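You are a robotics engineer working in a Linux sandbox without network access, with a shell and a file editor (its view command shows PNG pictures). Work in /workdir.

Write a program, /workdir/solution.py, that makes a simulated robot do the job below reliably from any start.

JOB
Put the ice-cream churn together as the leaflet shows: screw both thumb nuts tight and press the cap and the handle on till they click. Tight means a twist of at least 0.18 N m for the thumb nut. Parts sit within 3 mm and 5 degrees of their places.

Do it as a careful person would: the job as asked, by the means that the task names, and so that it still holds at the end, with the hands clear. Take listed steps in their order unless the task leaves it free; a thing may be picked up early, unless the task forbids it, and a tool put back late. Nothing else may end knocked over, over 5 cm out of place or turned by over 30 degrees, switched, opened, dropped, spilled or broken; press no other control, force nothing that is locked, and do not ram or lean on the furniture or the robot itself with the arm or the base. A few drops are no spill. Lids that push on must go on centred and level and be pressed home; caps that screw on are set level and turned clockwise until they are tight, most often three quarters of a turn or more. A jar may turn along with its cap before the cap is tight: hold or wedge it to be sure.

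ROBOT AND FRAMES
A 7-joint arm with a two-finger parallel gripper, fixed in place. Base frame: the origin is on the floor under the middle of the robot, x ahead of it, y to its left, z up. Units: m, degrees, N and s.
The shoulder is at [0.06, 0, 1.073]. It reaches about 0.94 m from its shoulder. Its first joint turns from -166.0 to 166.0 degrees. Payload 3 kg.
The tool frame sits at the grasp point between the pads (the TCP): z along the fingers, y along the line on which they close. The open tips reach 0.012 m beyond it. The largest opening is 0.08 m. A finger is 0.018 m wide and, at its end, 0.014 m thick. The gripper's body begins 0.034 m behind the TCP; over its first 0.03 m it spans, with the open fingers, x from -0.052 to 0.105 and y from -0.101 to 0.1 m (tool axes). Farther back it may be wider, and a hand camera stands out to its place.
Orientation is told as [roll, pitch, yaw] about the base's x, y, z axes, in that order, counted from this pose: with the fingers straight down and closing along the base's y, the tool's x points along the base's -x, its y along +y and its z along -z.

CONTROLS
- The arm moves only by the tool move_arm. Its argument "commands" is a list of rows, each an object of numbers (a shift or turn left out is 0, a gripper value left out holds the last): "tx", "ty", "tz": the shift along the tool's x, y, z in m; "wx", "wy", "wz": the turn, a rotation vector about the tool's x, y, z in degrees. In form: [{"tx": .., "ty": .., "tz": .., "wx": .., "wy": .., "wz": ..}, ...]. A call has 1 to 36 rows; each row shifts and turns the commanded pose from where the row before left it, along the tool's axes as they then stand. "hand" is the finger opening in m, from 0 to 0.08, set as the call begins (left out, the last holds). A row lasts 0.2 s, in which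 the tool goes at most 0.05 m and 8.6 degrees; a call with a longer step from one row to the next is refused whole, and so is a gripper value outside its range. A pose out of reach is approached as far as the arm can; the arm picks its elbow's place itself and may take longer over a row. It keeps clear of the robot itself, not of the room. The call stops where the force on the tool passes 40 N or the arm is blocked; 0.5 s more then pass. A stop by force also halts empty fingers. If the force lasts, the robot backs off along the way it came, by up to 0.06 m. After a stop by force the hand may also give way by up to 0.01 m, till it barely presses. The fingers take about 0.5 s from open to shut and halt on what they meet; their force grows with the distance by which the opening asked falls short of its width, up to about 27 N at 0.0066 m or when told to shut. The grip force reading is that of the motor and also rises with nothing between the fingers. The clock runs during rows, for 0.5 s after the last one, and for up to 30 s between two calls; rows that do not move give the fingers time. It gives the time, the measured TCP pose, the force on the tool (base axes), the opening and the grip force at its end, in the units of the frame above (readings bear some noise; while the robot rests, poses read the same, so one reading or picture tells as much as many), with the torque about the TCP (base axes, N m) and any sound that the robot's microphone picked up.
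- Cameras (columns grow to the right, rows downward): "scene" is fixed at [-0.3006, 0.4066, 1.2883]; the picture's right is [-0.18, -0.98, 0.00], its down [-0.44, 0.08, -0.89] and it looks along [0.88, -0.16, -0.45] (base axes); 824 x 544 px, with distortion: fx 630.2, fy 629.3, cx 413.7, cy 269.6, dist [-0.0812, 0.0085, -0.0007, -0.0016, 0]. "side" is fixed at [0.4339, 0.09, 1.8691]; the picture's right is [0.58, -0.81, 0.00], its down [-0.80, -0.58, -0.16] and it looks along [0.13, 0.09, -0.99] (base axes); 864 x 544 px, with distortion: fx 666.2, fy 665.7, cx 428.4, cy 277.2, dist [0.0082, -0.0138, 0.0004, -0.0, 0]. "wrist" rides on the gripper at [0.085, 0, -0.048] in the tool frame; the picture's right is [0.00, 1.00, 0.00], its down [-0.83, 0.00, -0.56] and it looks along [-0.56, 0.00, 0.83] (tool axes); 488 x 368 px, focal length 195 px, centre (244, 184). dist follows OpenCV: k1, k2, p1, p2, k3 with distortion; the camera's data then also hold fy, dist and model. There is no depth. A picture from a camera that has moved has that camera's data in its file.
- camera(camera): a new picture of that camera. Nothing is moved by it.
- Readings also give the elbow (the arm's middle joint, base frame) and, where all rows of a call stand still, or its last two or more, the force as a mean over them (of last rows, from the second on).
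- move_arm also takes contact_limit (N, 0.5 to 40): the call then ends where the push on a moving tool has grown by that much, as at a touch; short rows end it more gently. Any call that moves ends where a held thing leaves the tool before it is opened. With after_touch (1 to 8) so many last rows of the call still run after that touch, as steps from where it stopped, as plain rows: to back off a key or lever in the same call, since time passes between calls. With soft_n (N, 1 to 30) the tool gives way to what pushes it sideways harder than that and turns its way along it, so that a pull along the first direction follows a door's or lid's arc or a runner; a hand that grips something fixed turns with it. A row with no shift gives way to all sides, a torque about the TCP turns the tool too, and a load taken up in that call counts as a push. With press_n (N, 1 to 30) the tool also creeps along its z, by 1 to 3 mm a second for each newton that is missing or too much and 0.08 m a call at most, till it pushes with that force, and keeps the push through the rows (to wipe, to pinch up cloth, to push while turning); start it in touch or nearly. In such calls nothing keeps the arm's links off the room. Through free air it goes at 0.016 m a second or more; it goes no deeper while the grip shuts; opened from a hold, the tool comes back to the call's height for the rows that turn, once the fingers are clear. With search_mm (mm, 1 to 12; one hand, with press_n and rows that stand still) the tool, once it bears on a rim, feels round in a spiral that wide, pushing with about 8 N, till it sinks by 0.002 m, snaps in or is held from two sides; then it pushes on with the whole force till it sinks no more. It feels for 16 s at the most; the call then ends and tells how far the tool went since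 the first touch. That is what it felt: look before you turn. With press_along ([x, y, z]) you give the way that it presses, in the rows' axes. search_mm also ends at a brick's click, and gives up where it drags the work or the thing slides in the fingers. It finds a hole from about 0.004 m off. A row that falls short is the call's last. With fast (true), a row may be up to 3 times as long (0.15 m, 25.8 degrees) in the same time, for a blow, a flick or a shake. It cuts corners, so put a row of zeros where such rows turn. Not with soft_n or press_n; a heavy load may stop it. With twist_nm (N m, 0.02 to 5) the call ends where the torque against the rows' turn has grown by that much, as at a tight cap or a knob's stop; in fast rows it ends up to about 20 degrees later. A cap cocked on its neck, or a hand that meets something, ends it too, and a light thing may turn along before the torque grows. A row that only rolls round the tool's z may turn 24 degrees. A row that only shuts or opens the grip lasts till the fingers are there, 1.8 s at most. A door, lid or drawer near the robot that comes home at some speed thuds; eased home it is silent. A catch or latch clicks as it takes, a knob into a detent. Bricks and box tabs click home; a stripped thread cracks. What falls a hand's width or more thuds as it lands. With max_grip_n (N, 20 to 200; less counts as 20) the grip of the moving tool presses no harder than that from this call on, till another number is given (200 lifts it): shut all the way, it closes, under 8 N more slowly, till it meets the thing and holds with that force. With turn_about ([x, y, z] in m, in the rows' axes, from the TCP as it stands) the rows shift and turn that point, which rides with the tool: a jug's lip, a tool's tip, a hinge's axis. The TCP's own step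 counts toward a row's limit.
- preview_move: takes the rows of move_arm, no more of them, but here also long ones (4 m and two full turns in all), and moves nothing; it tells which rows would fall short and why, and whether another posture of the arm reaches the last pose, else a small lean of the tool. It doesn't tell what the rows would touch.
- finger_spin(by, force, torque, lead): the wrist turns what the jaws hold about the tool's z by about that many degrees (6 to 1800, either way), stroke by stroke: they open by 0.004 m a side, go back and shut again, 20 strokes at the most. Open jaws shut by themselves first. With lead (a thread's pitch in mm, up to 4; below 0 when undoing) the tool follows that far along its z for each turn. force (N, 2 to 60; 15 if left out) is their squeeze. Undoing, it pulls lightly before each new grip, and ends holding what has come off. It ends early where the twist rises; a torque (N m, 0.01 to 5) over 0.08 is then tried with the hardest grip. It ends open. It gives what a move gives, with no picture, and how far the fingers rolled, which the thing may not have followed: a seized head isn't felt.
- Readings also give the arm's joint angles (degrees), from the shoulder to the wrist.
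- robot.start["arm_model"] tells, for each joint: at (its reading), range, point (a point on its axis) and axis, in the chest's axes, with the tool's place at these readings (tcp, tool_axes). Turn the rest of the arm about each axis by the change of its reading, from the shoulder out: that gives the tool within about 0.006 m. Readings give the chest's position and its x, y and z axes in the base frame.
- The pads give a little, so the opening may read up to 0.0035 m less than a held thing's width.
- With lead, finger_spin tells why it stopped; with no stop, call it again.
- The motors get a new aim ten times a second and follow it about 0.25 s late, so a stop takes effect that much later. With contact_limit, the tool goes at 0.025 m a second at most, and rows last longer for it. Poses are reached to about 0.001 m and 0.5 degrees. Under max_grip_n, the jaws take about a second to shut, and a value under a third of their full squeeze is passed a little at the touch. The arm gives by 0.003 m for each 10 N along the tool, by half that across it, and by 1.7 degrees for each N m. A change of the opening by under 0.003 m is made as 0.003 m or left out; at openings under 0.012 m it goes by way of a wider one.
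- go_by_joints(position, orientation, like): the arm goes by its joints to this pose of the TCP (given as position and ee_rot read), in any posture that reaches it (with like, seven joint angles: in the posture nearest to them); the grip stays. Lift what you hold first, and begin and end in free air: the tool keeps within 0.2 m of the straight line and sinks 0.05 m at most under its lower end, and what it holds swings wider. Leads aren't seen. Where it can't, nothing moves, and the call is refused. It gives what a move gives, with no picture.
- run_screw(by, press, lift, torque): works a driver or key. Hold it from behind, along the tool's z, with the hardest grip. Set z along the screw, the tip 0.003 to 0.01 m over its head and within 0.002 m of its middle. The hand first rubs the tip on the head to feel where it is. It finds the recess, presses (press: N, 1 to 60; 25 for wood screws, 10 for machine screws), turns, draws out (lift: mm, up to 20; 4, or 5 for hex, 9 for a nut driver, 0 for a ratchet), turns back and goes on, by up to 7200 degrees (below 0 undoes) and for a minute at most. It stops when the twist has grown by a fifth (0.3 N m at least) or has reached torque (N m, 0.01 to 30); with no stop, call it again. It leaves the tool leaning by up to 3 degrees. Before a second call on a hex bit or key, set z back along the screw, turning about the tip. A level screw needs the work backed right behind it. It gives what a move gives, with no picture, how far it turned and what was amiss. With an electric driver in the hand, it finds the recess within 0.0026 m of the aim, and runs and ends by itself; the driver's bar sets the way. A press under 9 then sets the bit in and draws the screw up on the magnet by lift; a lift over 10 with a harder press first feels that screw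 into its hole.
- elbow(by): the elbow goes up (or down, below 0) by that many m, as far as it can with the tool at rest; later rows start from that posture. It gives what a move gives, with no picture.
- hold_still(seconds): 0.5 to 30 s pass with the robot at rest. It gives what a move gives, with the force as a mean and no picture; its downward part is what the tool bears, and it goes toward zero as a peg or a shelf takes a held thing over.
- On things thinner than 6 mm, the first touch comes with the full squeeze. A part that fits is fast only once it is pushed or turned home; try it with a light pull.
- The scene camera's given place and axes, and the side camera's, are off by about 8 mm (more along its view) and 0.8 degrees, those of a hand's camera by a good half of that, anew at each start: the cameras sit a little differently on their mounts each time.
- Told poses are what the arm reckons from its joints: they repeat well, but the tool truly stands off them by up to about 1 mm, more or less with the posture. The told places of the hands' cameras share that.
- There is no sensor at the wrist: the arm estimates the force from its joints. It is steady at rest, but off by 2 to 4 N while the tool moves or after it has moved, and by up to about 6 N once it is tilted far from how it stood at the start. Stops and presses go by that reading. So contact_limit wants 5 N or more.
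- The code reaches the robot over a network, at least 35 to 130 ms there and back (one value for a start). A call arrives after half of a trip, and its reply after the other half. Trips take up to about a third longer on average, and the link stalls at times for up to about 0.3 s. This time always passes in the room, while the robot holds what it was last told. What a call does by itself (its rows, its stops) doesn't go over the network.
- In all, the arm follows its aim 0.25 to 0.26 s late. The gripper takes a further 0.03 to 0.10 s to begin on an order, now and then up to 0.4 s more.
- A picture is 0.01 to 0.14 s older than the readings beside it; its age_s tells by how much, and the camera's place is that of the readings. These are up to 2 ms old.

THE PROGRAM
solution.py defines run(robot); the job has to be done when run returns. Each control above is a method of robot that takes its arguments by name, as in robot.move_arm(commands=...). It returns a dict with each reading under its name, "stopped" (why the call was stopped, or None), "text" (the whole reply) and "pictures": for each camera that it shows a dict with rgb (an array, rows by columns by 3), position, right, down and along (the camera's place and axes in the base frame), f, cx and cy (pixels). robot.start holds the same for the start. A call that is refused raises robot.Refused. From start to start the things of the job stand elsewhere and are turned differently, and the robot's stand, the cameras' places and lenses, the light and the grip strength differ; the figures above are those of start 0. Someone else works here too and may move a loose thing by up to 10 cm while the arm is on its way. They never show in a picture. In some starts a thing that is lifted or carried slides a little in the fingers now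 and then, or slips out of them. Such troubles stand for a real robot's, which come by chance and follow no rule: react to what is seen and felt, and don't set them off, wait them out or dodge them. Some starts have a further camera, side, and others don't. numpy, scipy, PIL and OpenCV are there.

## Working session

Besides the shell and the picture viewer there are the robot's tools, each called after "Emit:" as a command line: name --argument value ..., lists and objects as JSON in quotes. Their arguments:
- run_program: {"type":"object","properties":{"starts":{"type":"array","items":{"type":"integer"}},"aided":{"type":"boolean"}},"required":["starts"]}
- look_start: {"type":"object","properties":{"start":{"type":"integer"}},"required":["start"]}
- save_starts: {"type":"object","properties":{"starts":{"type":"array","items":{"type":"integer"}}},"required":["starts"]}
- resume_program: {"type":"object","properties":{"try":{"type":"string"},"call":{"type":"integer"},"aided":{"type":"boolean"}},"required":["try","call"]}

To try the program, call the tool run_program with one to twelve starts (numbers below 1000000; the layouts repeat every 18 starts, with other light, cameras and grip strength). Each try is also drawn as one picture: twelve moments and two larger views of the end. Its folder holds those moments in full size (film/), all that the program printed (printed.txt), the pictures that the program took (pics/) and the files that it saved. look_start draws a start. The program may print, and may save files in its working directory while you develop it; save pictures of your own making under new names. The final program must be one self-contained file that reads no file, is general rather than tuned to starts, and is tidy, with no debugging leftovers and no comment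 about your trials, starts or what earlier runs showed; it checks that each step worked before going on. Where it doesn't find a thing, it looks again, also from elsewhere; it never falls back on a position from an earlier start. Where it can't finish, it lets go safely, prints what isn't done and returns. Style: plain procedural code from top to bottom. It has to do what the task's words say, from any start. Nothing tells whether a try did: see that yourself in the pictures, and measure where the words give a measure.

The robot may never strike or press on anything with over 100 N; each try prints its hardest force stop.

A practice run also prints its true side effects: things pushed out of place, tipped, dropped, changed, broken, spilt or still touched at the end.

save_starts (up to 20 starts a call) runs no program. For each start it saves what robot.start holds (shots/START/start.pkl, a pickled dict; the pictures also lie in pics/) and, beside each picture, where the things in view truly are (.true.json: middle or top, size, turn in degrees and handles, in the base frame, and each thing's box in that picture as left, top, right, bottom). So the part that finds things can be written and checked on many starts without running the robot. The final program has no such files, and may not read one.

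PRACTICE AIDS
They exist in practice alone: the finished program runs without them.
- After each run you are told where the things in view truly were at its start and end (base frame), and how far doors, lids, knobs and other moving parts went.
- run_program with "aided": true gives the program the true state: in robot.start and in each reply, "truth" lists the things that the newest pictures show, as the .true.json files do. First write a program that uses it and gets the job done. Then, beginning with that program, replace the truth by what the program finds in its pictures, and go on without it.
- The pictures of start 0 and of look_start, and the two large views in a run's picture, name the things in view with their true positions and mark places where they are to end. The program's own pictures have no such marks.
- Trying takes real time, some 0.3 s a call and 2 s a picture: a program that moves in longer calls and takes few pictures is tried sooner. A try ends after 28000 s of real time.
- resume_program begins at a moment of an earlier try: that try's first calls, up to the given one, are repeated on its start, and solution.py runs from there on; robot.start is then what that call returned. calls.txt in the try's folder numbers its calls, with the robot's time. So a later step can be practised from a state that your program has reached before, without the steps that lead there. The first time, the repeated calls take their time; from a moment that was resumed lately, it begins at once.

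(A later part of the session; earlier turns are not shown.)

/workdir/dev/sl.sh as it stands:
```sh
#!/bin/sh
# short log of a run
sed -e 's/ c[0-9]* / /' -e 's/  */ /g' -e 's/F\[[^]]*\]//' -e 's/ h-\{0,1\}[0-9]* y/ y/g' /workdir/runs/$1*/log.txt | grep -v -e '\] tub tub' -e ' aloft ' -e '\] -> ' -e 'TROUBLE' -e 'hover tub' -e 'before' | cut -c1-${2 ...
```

```bash
cd /workdir; dev/sl.sh 037_start87 140 | sed -n '/saved lid/,$p' | grep -v 'off seat' | head -60
```

```text
saved lid t= 523.6
[541 p68] measured bridge 0.16 [844.3 312.1 776.8] t123.2 y-55.3 | err [-27.8 -16.7 27.5] true t0 y125.0
[541 p68] searched bridge 0.59 [868.3 327.5 739.5] t0.4 y-55.3 | err [ 0.3 1.5 -0.5] true t0 y125.0
[574 p71] measured bridge 0.58 [868.3 327.3 739.5] t0.2 y-55.3 | err [ 0.3 1.3 -0.5] true t0 y125.0
[574 p71] restanding 
[620 p74] measured handle 0.42 [790.3 257. 760.3] t86.5 y176.2 | err [-0.1 1.9 -0.4] true t86 y-16.0
[620 p74] plan handle aside [789.6 292. 765.4] t178.5 y91.1 -> [288.5 511.5 751.5] t16.0 y135.0
[645 p75] shut [-0. 0. 0.5]  w24.6 
[649 p76] in hand 0.29 slid 0.2 swung 0.8 w24.6 believed | err [-0.3 2. -0.5] true t86 y-17.0
[654 p76] REFUSED joints [ 22.9 55.8 -1.9 41.7 0.4 83.1 110.8] [ 87.8 49.8 -0.1 72.1 -47. 110.4 -41.8]
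[666 p77] in hand 0.35 slid 0.5 swung 0.0 w24.6 believed | err [-1.3 0.7 -2.3] true t15 y147.0
[674 p77] lowered 0 [-0.7 -0.3 -1.3]  w24.6 stopped in row 35: the force on the tool changed by as much as was ask 
[698 p80] measured bridge 0.60 [868.3 327.3 739.4] t0.1 y-55.3 | err [ 0.3 1.3 -0.6] true t0 y125.0
[698 p80] restanding 
[741 p83] measured nut 2 0.47 [752.1 240.5 749.7] t0.4 y112.5 | err [ 0.1 1.6 -0.3] true t0 y-57.0
[741 p83] plan nut 2 aside [752.1 240.6 766.4] t179.6 y-81.9 -> [115.9 645.9 739.2] t0.0 y180.0
[756 p84] shut [ 0.3 -0.1 -0.1]  w27.1 
[760 p85] in hand 0.69 slid 0.2 swung 0.0 w27.1 believed | err [ 0.1 1.7 -0.3] true t0 y-57.0
[770 p86] in hand 0.57 slid 0.5 swung 0.0 w27.1 believed | err [-1.5 -0. -0.5] true t1 y25.0
[777 p86] lowered 0 [-0.1 -0.3 0.7]  w27.1 stopped in row 35: the force on the tool changed by as much as was ask 
[798 p89] measured bridge 0.61 [868.3 327.5 739.4] t0.1 y-55.3 | err [ 0.3 1.5 -0.6] true t0 y125.0
[798 p89] restanding 
bridge: it can't be taken where it lies; trying again
[845 p92] measured bridge 0.61 [868.5 327.5 739. ] t0.4 y-55.3 | err [ 0.4 1.5 -1. ] true t0 y125.0
[871 p95] restanding 
[871 p95] plan bridge shove [789.5 373.1 757.2] t145.0 y75.0 -> [825.9 352.1 757.2] t145.0 y75.0
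[940 p98] measured bridge 0.57 [898.1 309.2 740.2] t0.3 y-57.3 | err [-0.9 1.1 0.2] true t0 y123.0
[940 p98] restanding 
bridge: it can't be taken where it lies; trying again
[994 p101] measured bridge 0.62 [898.8 309.5 739.2] t0.6 y-57.5 | err [-0.3 1.4 -0.8] true t0 y123.0
[1015 p104] restanding 
bridge: it can't be taken where it lies; trying again
[1062 p107] measured bridge 0.60 [898.5 309.4 739.6] t0.5 y-57.4 | err [-0.5 1.4 -0.4] true t0 y123.0
[1084 p110] restanding 
bridge: it can't be taken where it lies; trying again
[1133 p113] measured bridge 0.58 [898.4 309.4 739.8] t0.3 y-57.3 | err [-0.6 1.3 -0.2] true t0 y123.0
[1156 p116] restanding 
bridge: it can't be taken where it lies; trying again
[1204 p119] measured bridge 0.59 [898.7 309.2 739.6] t0.5 y-57.4 | err [-0.4 1.1 -0.4] true t0 y123.0
[1228 p122] restanding 
bridge: it can't be taken where it lies; trying again
[1276 p125] measured bridge 0.61 [898.7 309.3 739.6] t0.5 y-57.4 | err [-0.4 1.3 -0.4] true t0 y123.0
[1299 p128] restanding 
bridge: it can't be taken where it lies; trying again
[1347 p131] measured bridge 0.61 [898.5 309.5 739.6] t0.4 y-57.4 | err [-0.5 1.5 -0.4] true t0 y123.0
[1370 p134] restanding 
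bridge: it can't be taken where it lies; trying again
[1419 p137] measured bridge 0.58 [898.4 309.2 739.8] t0.3 y-57.3 | err [-0.6 1.2 -0.2] true t0 y123.0
[1442 p140] restanding 
bridge: it can't be taken where it lies; trying again
[1491 p143] measured bridge 0.58 [898. 309.3 740.1] t0.3 y-57.3 | err [-1. 1.2 0.1] true t0 y123.0
[1514 p146] restanding 
bridge: it can't be taken where it lies; trying again
[1565 p149] measured bridge 0.59 [898.3 309.4 739.6] t0.6 y-57.5 | err [-0.6 1.4 -0.4] true t0 y123.0
[1588 p152] restanding 
bridge: it can't be taken where it lies; trying again
Stopped: the bridge could not be fitted. Not done: bridge, nut 1, nut 2, bush, crank, cap, handle.
saved end t= 1622.4
```

```bash
cd /workdir; ls; ls src dev; wc -l src/*; cat build.sh
```

```text
build.sh
dev
pics
runs
shots
solution.py
src
start0
tab.py
v
dev:
ba.py
base.py
dbg.py
drop.py
e1.py
e2.py
e3.py
e4.py
eng.py
ev.py
g1.py
g2.py
g3.py
h.py
kin.py
lib.py
mounts.pkl
ortho.py
pv.py
sheet.py
sl.sh
src_031
t_aloft.py
t_b.py
t_cal.py
t_close.py
t_col.py
t_dbg.py
t_dbg2.py
t_find.py
t_grip.py
t_grip2.py
t_ik.py
t_leaf.py
t_lie.py
t_lie2.py
t_lk.py
t_mc.py
t_mc2.py
t_plan.py
t_rec.py
t_show.py
t_time.py
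t_tr.py
t_trav.py
trav.pkl
x0.py
x1.py
x2.py
x3.py
x4.py
x5.py
x6.py
x7.py

src:
a_geom.py
b_parts.py
c_vision.py
d_arm.py
e_clear.py
f_travel.py
g_find.py
h_plan.py
i_look.py
j_steps.py
   83 src/a_geom.py
  109 src/b_parts.py
  231 src/c_vision.py
  116 src/d_arm.py
  117 src/e_clear.py
  125 src/f_travel.py
  383 src/g_find.py
  257 src/h_plan.py
  214 src/i_look.py
  379 src/j_steps.py
 2014 total
#!/bin/sh
# build.sh            -> clean solution.py (lines ending in #D are dropped)
# build.sh FILES...   -> solution.py with the #D lines and the dev files
cd /workdir
if [ $# -eq 0 ]; then cat src/*.py | grep -v '#D$' > solution.py; else cat src/*.py "$@" > solution.py; fi
python3 -c "import ast;ast.parse(open('/workdir/solution.py').read())"
```

```bash
cd /workdir; cat src/a_geom.py src/b_parts.py src/c_vision.py
```

```text
"""Assemble the ice-cream churn in the leaflet's order.

Every part is measured by fitting its shape to the edges in the hand camera's pictures.
A part that lies on its side is stood up first. Each step is checked before the next one.
Poses are 4 x 4 matrices in the base frame; a part's origin is the middle of its underside.
"""
from functools import cache
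from itertools import product

import cv2
import numpy as np
from numpy.linalg import inv, norm
from scipy.optimize import least_squares
from scipy.spatial import cKDTree
from scipy.spatial.distance import cdist
from scipy.spatial.transform import Rotation

MM = 0.001
X, Y, UP = np.eye(3)
FINGERS_DOWN = np.diag([-1.0, 1.0, -1.0])


class Trouble(Exception):
    """A step did not go as planned."""


# ---------------------------------------------------------------- geometry

def unit(v):
    v = np.asarray(v, float)
    return v / np.maximum(norm(v, axis=-1, keepdims=True), 1e-12)


def turn(rotvec):
    return cv2.Rodrigues(np.asarray(rotvec, float))[0]


def rotvec_of(R):
    return cv2.Rodrigues(R)[0].ravel()


def about(axis, degrees):
    return turn(unit(axis) * np.radians(degrees))


def pose(R=np.eye(3), p=(0, 0, 0)):
    T = np.zeros((4, 4))
    T[:3, :3], T[:3, 3], T[3, 3] = R, p, 1
    return T


def shifted(T, step):
    return pose(T[:3, :3], T[:3, 3] + step)


def apply(T, points):
    return np.asarray(points) @ T[:3, :3].T + T[:3, 3]


def angle(a, b):
    return float(np.degrees(np.arccos(np.clip(unit(a) @ unit(b), -1, 1))))


def heading(v):
    return float(np.degrees(np.arctan2(v[1], v[0])))


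def wrap(degrees, period=360):
    return (degrees + period / 2) % period - period / 2


def swing(a, b):
    """The shortest turn that takes direction a to direction b."""
    axis = np.cross(a, b)
    if norm(axis) < 1e-9:
        axis = np.cross(a, [0.6, 0.8, 0.01])
    return about(axis, angle(a, b))


def hand_axes(yaw, lean=0.0):
    """Tool axes with the camera looking toward yaw; a positive lean lifts the camera."""
    return about(UP, yaw) @ about(Y, lean) @ FINGERS_DOWN


# ---------------------------------------------------------------- shapes (given in mm)

def lathe(profile, x=0.0, cut=False):
    """A body of revolution from its (radius, height) corners; with cut it is a hole."""
    corners = np.array(profile, float) * MM
    floor = corners[:, 1].min() - MM
    cells = np.round((corners - [0, floor]) * 1e4).astype(np.int32)
    grid = np.zeros(cells.max(0)[::-1] + 12, np.uint8)
    cv2.fillPoly(grid, [cells], 1)
    grid = (cv2.dilate if cut else cv2.erode)(grid, np.ones((5, 5), np.uint8))
    return dict(corners=corners, at=X * x * MM, grid=grid > 0, floor=floor, cut=cut)


def rod(radius, z0, z1, x=0.0, cut=False):
    return lathe([(0, z0), (radius, z0), (radius, z1), (0, z1)], x, cut)


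def block(x0, x1, y, z0, z1, cut=False):
    return dict(low=np.array([x0, -y, z0]) * MM, high=np.array([x1, y, z1]) * MM, cut=cut)


def inside(solids, points):
    hit = np.zeros(points.shape[:-1], bool)
    for s in solids:
        if "grid" in s:
            rows, columns = s["grid"].shape
            i = np.clip((points[..., 2] - s["floor"]) * 1e4, 0, rows - 1)
            j = np.minimum(np.hypot(points[..., 0] - s["at"][0], points[..., 1]) * 1e4, columns - 1)
            here = s["grid"][i.astype(int), j.astype(int)]
        else:
            skin = (-0.2 if s["cut"] else 0.2) * MM
            here = ((points > s["low"] + skin) & (points < s["high"] - skin)).all(-1)
        hit = hit & ~here if s["cut"] else hit | here
    return hit


def circle(radius, z, count):
    a = np.linspace(0, 2 * np.pi, count, endpoint=False)
    return np.c_[radius * np.cos(a), radius * np.sin(a), np.full(count, z)]


def lattice(low, high, gap):
    ticks = [np.linspace(a, b, int(np.ceil((b - a) / gap)) + 1) for a, b in zip(low, high)]
    return np.stack(np.meshgrid(*ticks, indexing="ij"), -1).reshape(-1, len(ticks))


def surface(solids, gap):
    """Points all over the outside of the solids."""
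    points = []
    for s in solids:
        if s["cut"]:
            continue
        if "grid" in s:
            for a, b in zip(s["corners"], np.roll(s["corners"], -1, 0)):
                for r, z in np.linspace(a, b, int(norm(b - a) / gap) + 1, endpoint=False):
                    points.append(circle(r, z, int(2 * np.pi * r / gap) + 1) + s["at"])
        else:
            p = lattice(s["low"], s["high"], gap)
            points.append(p[(np.isclose(p, s["low"]) | np.isclose(p, s["high"])).any(1)])
    return np.vstack(points)


def shape(solids, gap=3, is_round=False):
    cloud = surface(solids, gap * MM)
    low, high = cloud.min(0), cloud.max(0)
    return dict(solids=solids, cloud=cloud, bulk=cloud, middle=(low + high) / 2,
                size=norm(high - low), low=low, high=high, round=is_round)


def board(half_width, peg_x, peg_y, peg_radius, peg_height):
    """A board; its top counts as floor, so only its upper edge and its peg are obstacles."""
    part = shape([block(-half_width, half_width, 129.6, 0, 9.8)], 3)
    edge = part["cloud"][np.isclose(abs(part["cloud"]), part["high"]) @ [1, 1, 2] > 2]
    foot = np.array([peg_x, peg_y, 10]) * MM
    peg = surface([rod(peg_radius, 0, peg_height)], 3 * MM) + foot
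    return dict(part, bulk=np.vstack([edge, peg]), foot=foot)


STUD_X = 98 * MM
PIN_X = 61 * MM
SHAPES = {
    "tub": shape([lathe([(0, 0), (79, 0), (86.8, 110), (75.9, 110), (68.7, 14), (0, 14)]),
                  lathe([(49, 14), (56.4, 14), (56.4, 21), (49, 21)]),
                  block(86.7, 109.2, 13.1, 71, 151.7), rod(3.9, 151.7, 177.2, 98),
                  block(-109.2, -86.7, 13.1, 71, 151.7), rod(3.9, 151.7, 177.2, -98)], 5),
    "can": shape([lathe([(0, 0), (48, 0), (48, 112), (45.4, 112), (45.4, 4), (0, 4)])], 5, True),
    "dasher": shape([rod(5.9, 0, 156), block(-3.9, 3.9, 3.9, 156, 176), rod(3.5, 176, 185),
                     block(34.7, 42.2, 2.6, 17, 93), block(-42.2, -34.7, 2.6, 17, 93)]),
    "lid": shape([lathe([(6.5, 8), (49, 8), (49, 0), (52.4, 0), (52.4, 7.6), (51, 12), (15.9, 12),
                         (15.9, 29), (6.5, 29)])], 4, True),
    "bridge": shape([block(-112.8, 112.8, 18.8, 0, 12), rod(9.6, 0, 12, cut=True),
                     rod(4.5, 0, 12, 98, cut=True), rod(4.5, 0, 12, -98, cut=True)], 4),
    "nut": shape([lathe([(4.1, 0), (8.1, 0), (8.1, 5.4), (13.8, 5.4), (13.8, 16), (4.1, 16)])],
                 2.5, True),
    "bush": shape([lathe([(6.5, 0), (8.1, 0), (9.3, 2.5), (9.3, 10.4), (14, 10.4), (14, 21),
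                          (6.5, 21)])], 2.5, True),
    "crank": shape([block(-11.8, 11.8, 11.8, 0, 18), block(11.8, 70.6, 7.8, 0, 9.6),
                    rod(4.3, 9.6, 29.6, 61), block(-4.2, 4.2, 4.2, 0, 18, cut=True)]),
    "cap": shape([lathe([(3.8, 0), (9.6, 0), (9.6, 14), (5, 17), (0, 17), (0, 10), (3.8, 10)])],
                 2.5, True),
    "handle": shape([lathe([(4.6, 0), (9.1, 0), (13.3, 37.8), (7.8, 43.8), (0, 43.8), (0, 20),
                            (4.6, 20)])], 2.5, True),
    "wide board": board(119.7, 70, -30, 4, 10),
    "narrow board": board(109.7, -45, 75, 11, 14),
    "leaflet": shape([block(-219, 219, 1, 0, 327)], 8),
    "bench": shape([block(-600, 600, 400, -1, 0)], 100),
}


# ---------------------------------------------------------------- fitting shapes to pictures

MOUNT = {"error": np.eye(4)}


def make_view(picture, tool, width):
    """A picture with what is needed to measure in it."""
    told = pose(np.c_[picture["right"], picture["down"], picture["along"]], picture["position"])
    lab = cv2.cvtColor(picture["rgb"].astype(np.float32) / 255, cv2.COLOR_RGB2Lab)
    r, g, b = cv2.split(np.log(cv2.GaussianBlur(np.float32(picture["rgb"]), (0, 0), 0.6) + 8))
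    view = dict(told=told, tool=tool, width=width, rgb=picture["rgb"], f=picture["f"],
                tints=np.dstack([r - g, b - g, g]),
                centre=np.array([picture["cx"], picture["cy"]]) - 0.5,
                lab=cv2.GaussianBlur(lab * np.float32([2, 2.5, 2.5]), (0, 0), 0.5))
    return mounted(view)


def mounted(view):
    """Set the view's camera on its measured mount, and mask the hand in the picture."""
    view["T"] = view["told"] @ MOUNT["error"]
    free = np.ones(view["rgb"].shape[:2], np.uint8)
    for low, high in hand_boxes(view["width"])[:FINGER_BOXES + 1]:
        corners = lattice(low - MM, high + MM, 1.0)
        corners[:, 2] = np.maximum(corners[:, 2], -0.045)
        outline = cv2.convexHull(np.int32(project(view, apply(view["tool"], corners))))
        cv2.fillConvexPoly(free, outline, 0)
    view["free"] = free > 0
    return view


def project(view, points):
    local = (points - view["T"][:3, 3]) @ view["T"][:3, :3]
    return local[..., :2] / np.maximum(local[..., 2:], 5 * MM) * view["f"] + view["centre"]


def rays(view, pixels):
    flat = (np.asarray(pixels, float) - view["centre"]) / view["f"]
    return unit(np.c_[flat, np.ones(len(flat))] @ view["T"][:3, :3].T)


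def in_sight(view, pixels):
    rows, columns = view["free"].shape
    ok = (pixels > 3).all(-1) & (pixels[..., 0] < columns - 4) & (pixels[..., 1] < rows - 4)
    ok[ok] = view["free"][pixels[ok][:, 1].astype(int), pixels[ok][:, 0].astype(int)]
    return ok


def sample(image, pixels, border=cv2.BORDER_REPLICATE):
    return cv2.remap(image, pixels.astype(np.float32), None, cv2.INTER_CUBIC, borderMode=border)


def contour(solids, eye, gap):
    """Points and directions along the solids' creases, and their outlines as seen from eye."""
    points, directions, lines = [], [], []
    for s in solids:
        if "grid" in s:
            ex, ey, ez = eye - s["at"]
            for (r0, z0), (r1, z1) in zip(s["corners"], np.roll(s["corners"], -1, 0)):
                if r0 > 0:
                    ring = circle(r0, z0, max(8, int(2 * np.pi * r0 / gap)))
                    points.append(ring + s["at"])
                    directions.append(np.c_[-ring[:, 1], ring[:, 0], 0 * ring[:, 2]] / r0)
                if z0 == z1 or r0 + r1 == 0 or s["cut"]:
                    continue
                graze = (r0 + (r1 - r0) * (ez - z0) / (z1 - z0)) / (np.hypot(ex, ey) + 1e-9)
                for side in (1, -1) if abs(graze) < 1 else ():
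                    a = np.arctan2(ey, ex) + side * np.arccos(graze)
                    out = np.array([np.cos(a), np.sin(a), 0])
                    lines.append((s["at"] + r0 * out + z0 * UP, s["at"] + r1 * out + z1 * UP))
        else:
            for k in range(3):
                for bits in range(8):
                    upper = np.array([bits & 1, bits & 2, bits & 4], bool)
                    if not upper[k]:
                        a = np.where(upper, s["high"], s["low"])
                        lines.append((a, np.where(np.arange(3) == k, s["high"], a)))
    for a, b in lines:
        n = int(norm(b - a) / gap + 0.5)
        points.append(a + np.outer((np.arange(n) + 0.5) / max(n, 1), b - a))
        directions.append(np.tile(unit(b - a), (n, 1)))
    return np.vstack(points), np.vstack(directions)


def hidden(kind, T, points, eye):
    """Which points the part at T hides from the eye."""
    part = SHAPES[kind]
    points, eye = apply(inv(T), points) - part["middle"], apply(inv(T), eye) - part["middle"]
    way = unit(eye - points)
    nearest = -(points * way).sum(1)
    half = np.sqrt(np.maximum(part["size"] ** 2 / 4 - (points ** 2).sum(1) + nearest ** 2, 0))
    first, last = np.maximum(nearest - half, 0), nearest + half
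    near = last > first
    steps = np.linspace(first[near], last[near], int(min(part["size"] / MM, 130)), axis=1)
    result = np.zeros(len(points), bool)
    result[near] = inside(part["solids"], (points + part["middle"])[near, None]
                          + way[near, None] * steps[..., None]).any(1)
    return result


def seen_edges(kind, T, view, others):
    """The part's edge points that the view shows, in the part's own frame."""
    eye = view["T"][:3, 3]
    distance = norm(eye - apply(T, SHAPES[kind]["middle"]))
    gap = max(2.5 * distance / view["f"], SHAPES[kind]["size"] / 70)
    points, directions = contour(SHAPES[kind]["solids"], apply(inv(T), eye), gap)
    world = apply(T, points)
    ok = in_sight(view, project(view, world))
    for other, where in [(kind, T), *others]:
        ok[ok] = ~hidden(other, where, world[ok], eye)
    return points[ok], directions[ok]


def find_edges(view, points, directions, T, span):
    """For each edge point: how far across it the picture's edge lies, and how clear that is."""
    world = apply(T, points)
    pixels = project(view, world)
    along = unit(project(view, world + 0.1 * MM * directions @ T[:3, :3].T) - pixels)
    across = np.c_[along[:, 1], -along[:, 0]]
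    ticks = np.arange(-span - 1.5, span + 1.51, 0.5)
    line = pixels[:, None] + ticks[:, None] * across[:, None]
    colours = sum(sample(view["lab"], line + k * along[:, None]) for k in (-1, 0, 1)) / 3
    slope = norm(colours[:, 2:] - colours[:, :-2], axis=2)
    before, here, after, ticks = slope[:, :-2], slope[:, 1:-1], slope[:, 2:], ticks[2:-2]
    clear = (here >= after) * (here > before) * (here > 2.5) * here / (here + 10)
    best = np.arange(len(here)), (clear * np.exp(-0.5 * (ticks / (0.6 * span)) ** 2)).argmax(1)
    bend = np.minimum(before[best] - 2 * here[best] + after[best], -1e-6)
    offset = (ticks[best[1]] + 0.25 * (before[best] - after[best]) / bend) * (clear[best] > 0)
    local = (world - view["T"][:3, 3]) @ view["T"][:3, :3]
    gain = np.c_[across, -(across * local[:, :2]).sum(1) / local[:, 2]] * view["f"] / local[:, 2:]
    return world, gain @ view["T"][:3, :3].T, offset, clear[best]


def robust_step(J, offset, weight, span, damping, bias=0.0):
    step = np.zeros(J.shape[1])
    for _ in range(4):
        k = weight / (1 + ((offset - J @ step) / (0.25 * span)) ** 2)
        step = np.linalg.solve(J.T @ (k[:, None] * J) + np.diag(damping), J.T @ (k * offset) - bias)
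    return step


ANY_WAY = np.eye(6)
UPRIGHT = np.eye(6)[[0, 1, 2, 5]]
SLIDING = np.eye(6)[[0, 1, 5]]


def fit(kind, T, views, spans=(6, 4, 2.5, 1.5, 1.5), freedom=ANY_WAY, others=(), along=None):
    """Move the part's pose till its edges lie on those in the views; gives pose and score.

    The rows of freedom are the shifts and turns (about the part's middle) that are allowed.
    With along, the score counts the edges by how well they show a shift in that direction.
    """
    damping = freedom ** 2 @ [1e4, 1e4, 1e4, 2, 2, 2]
    for span in spans:
        edges = [(view, *seen_edges(kind, T, view, others)) for view in views]
        edges = [e for e in edges if len(e[1])]
        if sum(len(e[1]) for e in edges) < 12:
            return T, 0.0
        for _ in range(3):
            found = [find_edges(*e, T, span) for e in edges]
            world, gain, offset, weight = map(np.concatenate, zip(*found))
            middle = apply(T, SHAPES[kind]["middle"])
            J = np.c_[gain, np.cross(world - middle, gain)] @ freedom.T
            step = robust_step(J, offset, weight, span, damping) @ freedom
            R = turn(step[3:])
            T = pose(R, middle + step[:3] - R @ middle) @ T
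    telling = None if along is None else abs(gain @ along) + 1
    return T, float(np.average(weight * np.exp(-0.5 * (offset / 0.7) ** 2), weights=telling))


# ---------------------------------------------------------------- the camera's mount

def matched_features(views):
    """Pairs of pixels that show the same spot in two views."""
    sift = cv2.SIFT_create(contrastThreshold=0.015, enable_precise_upscale=True)
    features = []
    for view in views:
        mask = cv2.erode(np.uint8(view["free"]), np.ones((41, 41), np.uint8))
        keys, codes = sift.detectAndCompute(cv2.cvtColor(view["rgb"], cv2.COLOR_RGB2GRAY), mask)
        if len(keys) > 10:
            features.append((view, np.array([k.pt for k in keys]), codes))
    pairs = []
    for i, (a, spots_a, codes_a) in enumerate(features):
        for b, spots_b, codes_b in features[:i]:
            good = [m for m, n in cv2.BFMatcher().knnMatch(codes_a, codes_b, k=2)
                    if m.distance < 0.72 * n.distance]
            if len(good) > 5 and norm(a["T"][:3, 3] - b["T"][:3, 3]) > 0.03:
                pairs.append((a, b, spots_a[[m.queryIdx for m in good]],
                              spots_b[[m.trainIdx for m in good]]))
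    return pairs


def ray_gaps(a, b, spots_a, spots_b):
    """By how many pixels the rays through matched spots miss each other."""
    u, v, base = rays(a, spots_a), rays(b, spots_b), unit(b["T"][:3, 3] - a["T"][:3, 3])
    scale = np.hypot(norm(np.cross(base, u), axis=1), norm(np.cross(base, v), axis=1))
    return a["f"] * (np.cross(u, v) @ base) / scale


def mount_from_features(views, pairs):
    def gaps(x):
        MOUNT["error"] = pose(turn(x[3:]), x[:3])
        for view in views:
            view["T"] = view["told"] @ MOUNT["error"]
        return np.concatenate([ray_gaps(*pair) for pair in pairs])

    x = np.zeros(6)
    for scale in (3.0, 1.0, 0.3):
        x = least_squares(gaps, x, loss="cauchy", f_scale=scale, x_scale=[MM] * 3 + [3 * MM] * 3).x
    return int((abs(gaps(x)) < 0.7).sum())


def mount_from_tub(views, T):
    """Refine the mount and the tub's pose together; gives that pose."""
    for span in (3, 2, 1.5, 1.5, 1.5):
        blocks = []
        for view in views:
            points, directions = seen_edges("tub", T, view, ())
            if len(points):
                world, gain, offset, weight = find_edges(view, points, directions, T, span)
                R, eye = view["T"][:3, :3], view["T"][:3, 3]
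                J = np.c_[gain, np.cross(world - T[:3, 3], gain)[:, 2],
                          -gain @ R, -np.cross(world - eye, gain) @ R]
                blocks.append((J, offset, weight))
        step = robust_step(*map(np.concatenate, zip(*blocks)), span, np.full(10, 100.0))
        T = pose(turn(UP * step[3]) @ T[:3, :3], T[:3, 3] + step[:3])
        MOUNT["error"] = MOUNT["error"] @ pose(turn(step[7:]), step[4:7])
        for view in views:
            mounted(view)
    return T
```

```bash
cd /workdir; cat src/d_arm.py src/e_clear.py src/f_travel.py
```

```text
# ---------------------------------------------------------------- the arm

ARM = {}
NOW = {}
HEARD = []


def note(reply):
    R = Rotation.from_euler("xyz", reply["ee_rot"], degrees=True).as_matrix() @ FINGERS_DOWN
    NOW.update(tool=pose(R, reply["position"]), joints=np.array(reply["joint angles"]),
               width=reply["gripper_width"], reply=reply)
    HEARD.extend(line for line in reply["text"].splitlines() if line.startswith("heard"))
    return reply


def learn_arm(start):
    model = start["arm_model"]
    chest = pose(np.array(start["chest axes"]).T, start["chest position"])
    ARM.update(at=np.array(model["at"]), range=np.array(model["range"]),
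               point=apply(chest, model["point"]), axis=unit(model["axis"]) @ chest[:3, :3].T,
               tool=chest @ pose(np.array(model["tool_axes"]).T, model["tcp"]))
    note(start)


def forward(joints):
    """The tool's pose, and a point and the axis of each joint."""
    T, points, axes = np.eye(4), [], []
    for p, a, change in zip(ARM["point"], ARM["axis"], np.radians(joints - ARM["at"])):
        R = turn(a * change)
        points.append(apply(T, p))
        axes.append(T[:3, :3] @ a)
        T = T @ pose(R, p - R @ p)
    return T @ ARM["tool"], np.array(points), np.array(axes)


def solve(T, joints, settle=0.0):
    """Joint angles near the given ones that reach T, or None; settle draws the elbow upward."""
    q = np.array(joints, float)
    low, high = ARM["range"].T
    for i in range(50):
        F, points, axes = forward(q)
        error = np.hstack([T[:3, 3] - F[:3, 3], 0.3 * rotvec_of(T[:3, :3] @ F[:3, :3].T)])
        J = np.hstack([np.cross(axes, F[:3, 3] - points), 0.3 * axes]).T
        back = J.T @ inv(J @ J.T + 1e-4 * np.eye(6))
        pull = -np.radians(q) * [0, 0, settle, 0, 0, 0, 0] * (i < 20)
        step = np.degrees(back @ error + pull - back @ J @ pull)
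        q = np.clip(q + step * min(1, 20 / max(abs(step).max(), 1e-9)), low + 6, high - 6)
        if abs(step).max() < 0.05:
            break
    return q if norm(error) < 1 * MM else None


def bearing(point):
    return heading(point - ARM["point"][0])


def strain(joints):
    """How awkward a posture is; 0 for an easy one."""
    low, high = ARM["range"].T
    ends = np.maximum(20 - np.minimum(joints - low, high - joints), 0).sum()
    return (ends + 3 * max(joints[3] - 152, 0) + max(45 - joints[3], 0)
            + max(abs(joints[2]) - 15, 0) + max(abs(joints[4]) - 50, 0) + max(25 - joints[5], 0)) / 20


def roll_for(T):
    """Roughly the angle of the last joint at the tool pose T."""
    middle = ARM["range"][6].mean()
    return middle + wrap(bearing(T[:3, 3]) - (heading(T[:3, 1]) - 90) - middle)


def posture(T):
    """An elbow-up posture for the tool pose T, or None."""
    roll, middle = roll_for(T), ARM["range"][6].mean()
    rolls = [roll, 2 * middle - roll] if abs(roll - middle) > 120 else [roll]
    found = [solve(T, [bearing(T[:3, 3]), 20, 0, 110, 0, 50, r], settle=0.5) for r in rolls]
    return min((q for q in found if q is not None), key=strain, default=None)


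def rows_to(T, step=0.04, degrees=8.0):
    """Rows for a straight way from the tool's pose to T; each makes up for the last's rounding."""
    start = reached = NOW["tool"]
    spin = rotvec_of(start[:3, :3].T @ T[:3, :3])
    shift = T[:3, 3] - start[:3, 3]
    count = int(max(1, np.ceil(norm(shift) / step), np.ceil(np.degrees(norm(spin)) / degrees)))
    rows = []
    for k in np.arange(1, count + 1) / count:
        rest = inv(reached) @ pose(start[:3, :3] @ turn(spin * k), start[:3, 3] + shift * k)
        t = rest[:3, 3].round(4)
        w = np.degrees(rotvec_of(rest[:3, :3])).round(1)
        reached = reached @ pose(turn(np.radians(w)), t)
        rows.append(dict(zip(("tx", "ty", "tz", "wx", "wy", "wz"), [*t.tolist(), *w.tolist()])))
    return rows


def move(robot, T, step=0.04, degrees=8.0, **options):
    """Go straight to T; tells whether the way was free."""
    rows = rows_to(T, step, degrees)
    for i in range(0, len(rows), 36):
        if note(robot.move_arm(commands=rows[i:i + 36], **options))["stopped"]:
            return False
    return True


def by_joints(robot, T, joints):
    """Go to T by the joints, or where that is refused, by straight pieces along the same way."""
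    rpy = Rotation.from_matrix(T[:3, :3] @ FINGERS_DOWN).as_euler("xyz", degrees=True)
    try:
        reply = robot.go_by_joints(position=T[:3, 3].tolist(), orientation=rpy.tolist(),
                                   like=joints.tolist())
        return not note(reply)["stopped"]
    except robot.Refused:
        log("  REFUSED joints", NOW["joints"] / 1000, joints / 1000)  #D
        way = [forward(q)[0] for q in np.linspace(NOW["joints"], joints, 6)[1:-1]]
        return all(move(robot, tool) for tool in way + [T])



# ---------------------------------------------------------------- keeping clear

WORLD = {}
HELD = {}
ROOM = {"table": 0.74, "walls": []}
FINGER_BOXES = 6
CORNERS = lattice([0, 0, 0], [1, 1, 1], 1.0)
BOARDS = ("wide board", "narrow board")


def kind_of(name):
    return name.rstrip(" 12")


def cloud_of(name, T=None):
    return apply(WORLD[name] if T is None else T, SHAPES[kind_of(name)]["bulk"])


def middle_of(name):
    return apply(WORLD[name], SHAPES[kind_of(name)]["middle"])


def obstacles(*skipped):
    """Points on everything but the skipped things and what the hand holds."""
    return np.vstack([cloud_of(name) for name in WORLD if name not in skipped and name not in HELD])


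def near(points, centre, reach):
    return points[(points - centre) ** 2 @ np.ones(3) < reach ** 2]


@cache
def hand_boxes(width):
    """The hand as boxes in the tool frame: fingers, palm, and what is mounted behind it."""
    w = width / MM / 2
    finger = [(9, w, w + 14, -9, 12), (10, w + 7, w + 21, -22, -9), (11, w + 12, w + 27, -35, -22)]
    boxes = [((-x, y0, z0), (x, y1, z1)) for x, y0, y1, z0, z1 in finger]
    boxes += [((-x, -y1, z0), (x, -y0, z1)) for x, y0, y1, z0, z1 in finger]
    boxes += [((-23, -103, -60), (23, 103, -35)), ((-32, -104, -112), (32, 116, -60)),
              ((-53, -25, -88), (-23, 25, -46)), ((72, -17, -92), (112, 17, -46)),
              ((23, -10, -105), (75, 10, -70)), ((-46, -80, -165), (75, 46, -108))]
    return np.array(boxes) * MM


def floor_under(points, margin=MM):
    """The height of the table or the board under each point."""
    height = np.full(points.shape[:-1], ROOM["table"])
    for board in BOARDS:
        if board in WORLD:
            top = SHAPES[board]["high"]
            over = (abs(apply(inv(WORLD[board]), points)[..., :2]) < top[:2] + margin).all(-1)
            height[over] = ROOM["table"] + top[2]
    return height


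def room_gap(points):
    """How far each point is from the floor under it and from the walls."""
    gap = points[..., 2] - floor_under(points)
    for spot, outward in ROOM["walls"]:
        gap = np.minimum(gap, (points - spot) @ outward - 10 * MM)
    return gap


def box_gaps(boxes, T, points):
    """The distance from each box (given in the frame T) to the nearest point, up to 3 cm."""
    local = T[:3, :3].T @ (points - T[:3, 3]).T
    low, high = np.float32(boxes[:, 0, :, None]), np.float32(boxes[:, 1, :, None])
    close = (local > low.min(0) - 0.03) & (local < high.max(0) + 0.03)
    local = np.float32(local.compress(close[0] & close[1] & close[2], 1))
    squares = np.maximum(abs(local - (low + high) / 2) - (high - low) / 2, 0) ** 2
    return np.sqrt((squares[:, 0] + squares[:, 1] + squares[:, 2]).min(1, initial=0.03 ** 2))


def hand_gap(tool, width, points, first=0):
    """The room round the hand (from its first box on); behind the fingers 3 mm don't count."""
    boxes = hand_boxes(width)
    corners = boxes[:, :1] + CORNERS * (boxes[:, 1:] - boxes[:, :1])
    gaps = room_gap(apply(tool, corners)).min(1)
    if gaps[first:].min() > 0:
        gaps = np.minimum(gaps, box_gaps(boxes, tool, points))
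    gaps[FINGER_BOXES:] -= 3 * MM
    return gaps[first:].min()


def part_gap(name, T, points):
    """The room round the named part at T."""
    part = SHAPES[kind_of(name)]
    local = apply(inv(T), near(points, apply(T, part["middle"]), part["size"] / 2 + 0.03))
    if part["round"]:
        local[:, 0], local[:, 1] = np.hypot(local[:, 0], local[:, 1]), 0
    return min(box_gaps(np.array([[part["low"], part["high"]]]), np.eye(4), local)[0],
               room_gap(apply(T, part["cloud"][::5])).min())


def arm_gap(joints, points):
    """The room round the forearm and the wrist."""
    _, origins, axes = forward(joints)
    forearm = np.linspace(origins[3], origins[5], 7)
    forearm += np.outer([0, 0, 0.03, 0.05, 0.06, 0.07, 0.075], axes[5])
    balls = np.vstack([forearm, origins[5], origins[6] - 0.11 * axes[6]])
    return min(cdist(points[::5], balls).min(initial=1.0), room_gap(balls).min()) - 0.055


def between(A, B, gap=0.01):
    """Poses along the straight way from A to B."""
    spin = rotvec_of(A[:3, :3].T @ B[:3, :3])
    shift = B[:3, 3] - A[:3, 3]
    count = int((norm(shift) + 0.12 * norm(spin)) / gap) + 2
    return [pose(A[:3, :3] @ turn(spin * k), A[:3, 3] + k * shift) for k in np.linspace(0, 1, count)]


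def way_gap(tools, points):
    """The least room round the hand and its load at the tool poses."""
    return min([hand_gap(T, NOW["width"], points) for T in tools]
               + [part_gap(name, T @ grip, points) for T in tools for name, grip in HELD.items()])


# ---------------------------------------------------------------- getting about and looking

EYE = np.array([0.085, 0, -0.048])


def back(tool, distance):
    return shifted(tool, -distance * tool[:3, 2])


def joint_way_is_clear(start, end, points):
    steps = np.linspace(start, end, int(abs(end - start).max() / 3) + 3)
    for joints in steps[np.argsort(abs(np.linspace(-1, 1, len(steps))))]:
        if way_gap([forward(joints)[0]], points) < 0.02 or arm_gap(joints, points) < 0.01:
            return False
    return True


def exits(tool):
    """(cost, pose) of the places over the tool's where a way across the bench may begin or end."""
    toward = unit((ROOM["middle"] - tool[:3, 3]) * [1, 1, 0])
    slants = [UP, UP + toward / 2, UP + toward, -tool[:3, 2], *circle(0.7, 1, 6)]
    return [(0, tool)] + [(lift * norm(slant) + 0.05 * norm(slant[:2]), shifted(tool, lift * slant))
                          for lift in (0.04, 0.08, 0.13, 0.2, 0.28, 0.38) for slant in slants]


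def travel(robot, goal):
    """Bring the tool to goal: straight where that is free, else up, across and down."""
    points, here = obstacles(), NOW["tool"]
    joints = posture(goal)
    if joints is None or way_gap([goal], points) < 2 * MM:
        raise Trouble("a pose is out of reach")
    if abs(joints - NOW["joints"]).max() < 25 and way_gap(between(here, goal), points) > 0.01:
        return go(robot, goal)
    ends = exits(here), exits(goal)

    @cache
    def joints_at(side, index):
        tool, T = ends[side][0][1], ends[side][index][1]
        least = min(way_gap([tool], points) - MM, 5 * MM)
        if way_gap([T], points) < 0.02 or way_gap(between(tool, T, 0.015), points) < least:
            return None
        return posture(T) if side else solve(T, NOW["joints"])

    pairs = product(range(len(ends[0])), repeat=2)
    for i, j in sorted(pairs, key=lambda pair: ends[0][pair[0]][0] + ends[1][pair[1]][0]):
        start, end = joints_at(0, i), joints_at(1, j)
        if start is not None and end is not None and joint_way_is_clear(start, end, points):
            if i:
                go(robot, ends[0][i][1])
            if not by_joints(robot, ends[1][j][1], end):
                raise Trouble("the arm was stopped on its way")
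            return go(robot, goal)
    raise Trouble("no free way was found")


def go(robot, goal, step=0.03, **options):
    """Go straight to goal; a stop before it is a trouble."""
    if not move(robot, goal, step, **options) and norm((NOW["tool"] - goal)[:3, 3]) > 1.5 * MM:
        raise Trouble("the hand was stopped: %s" % NOW["reply"]["stopped"])


def set_hand(robot, width):
    note(robot.move_arm(commands=[{}], hand=float(width)))


def snap(robot):
    note(robot.hold_still(seconds=0.5))
    picture = robot.camera(camera="wrist")["pictures"]["wrist"]
    return make_view(picture, NOW["tool"], NOW["width"])


def fits_arm(tool, points):
    """The strain of reaching the tool pose, or None where the arm can't."""
    joints = posture(tool)
    if joints is None or not 30 < joints[3] < 163:
        return None
    gap = arm_gap(joints, points)
    return strain(joints) + max(0.02 - gap, 0) * 200 if gap > 2 * MM else None


def screened(eye, point, points):
    """Whether any of the points stands between the eye and the point."""
    way = unit(eye - point)
    along = (points - point) @ way
    across = norm(points - point - np.outer(along, way), axis=1)
    return bool(((along > 0.02) & (along < norm(eye - point)) & (across < 0.012)).any())


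def look_at(robot, point, distance, earlier=(), subject=""):
    """A view of the point from a free pose, and from another side than the earlier views."""
    points, screens = obstacles(), obstacles(subject)
    sides = [unit(view["T"][:3, 3] - point) for view in earlier]
    options = []
    for more in (0, 0.04, 0.09, 0.16):
        for lean in (0, -15, 15, 30, 45):
            for yaw in range(0, 360, 30):
                tool = back(pose(hand_axes(yaw, lean), point), distance + more)
                side = apply(tool, EYE) - point
                alike = sum(max(50 - angle(side, other), 0) for other in sides)
                turning = abs(wrap(yaw + 90 - heading(NOW["tool"][:3, 1])))
                options.append((20 * more + abs(lean) / 30 + alike / 10 + turning / 200, tool))
    best, least = None, np.inf
    for cost, tool in sorted(options, key=lambda option: option[0]):
        if cost >= least:
            break
        if way_gap([tool], points) > 0.02:
            effort = fits_arm(tool, points)
            if effort is not None:
                cost += effort + 4 * screened(apply(tool, EYE), point, screens)
                if cost < least:
                    best, least = tool, cost
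    if best is None:
        raise Trouble("there is no place to look from")
    travel(robot, best)
    return snap(robot)


def neighbours(name, T):
    """The things that may hide the named one at T, as (kind, pose)."""
    middle = apply(T, SHAPES[kind_of(name)]["middle"])
    return [(kind_of(other), WORLD[other]) for other in WORLD
            if other not in (name, "leaflet", *BOARDS, *HELD)
            and norm(middle_of(other) - middle) < 0.04 + 1.2 * SHAPES[kind_of(other)]["size"]]
```

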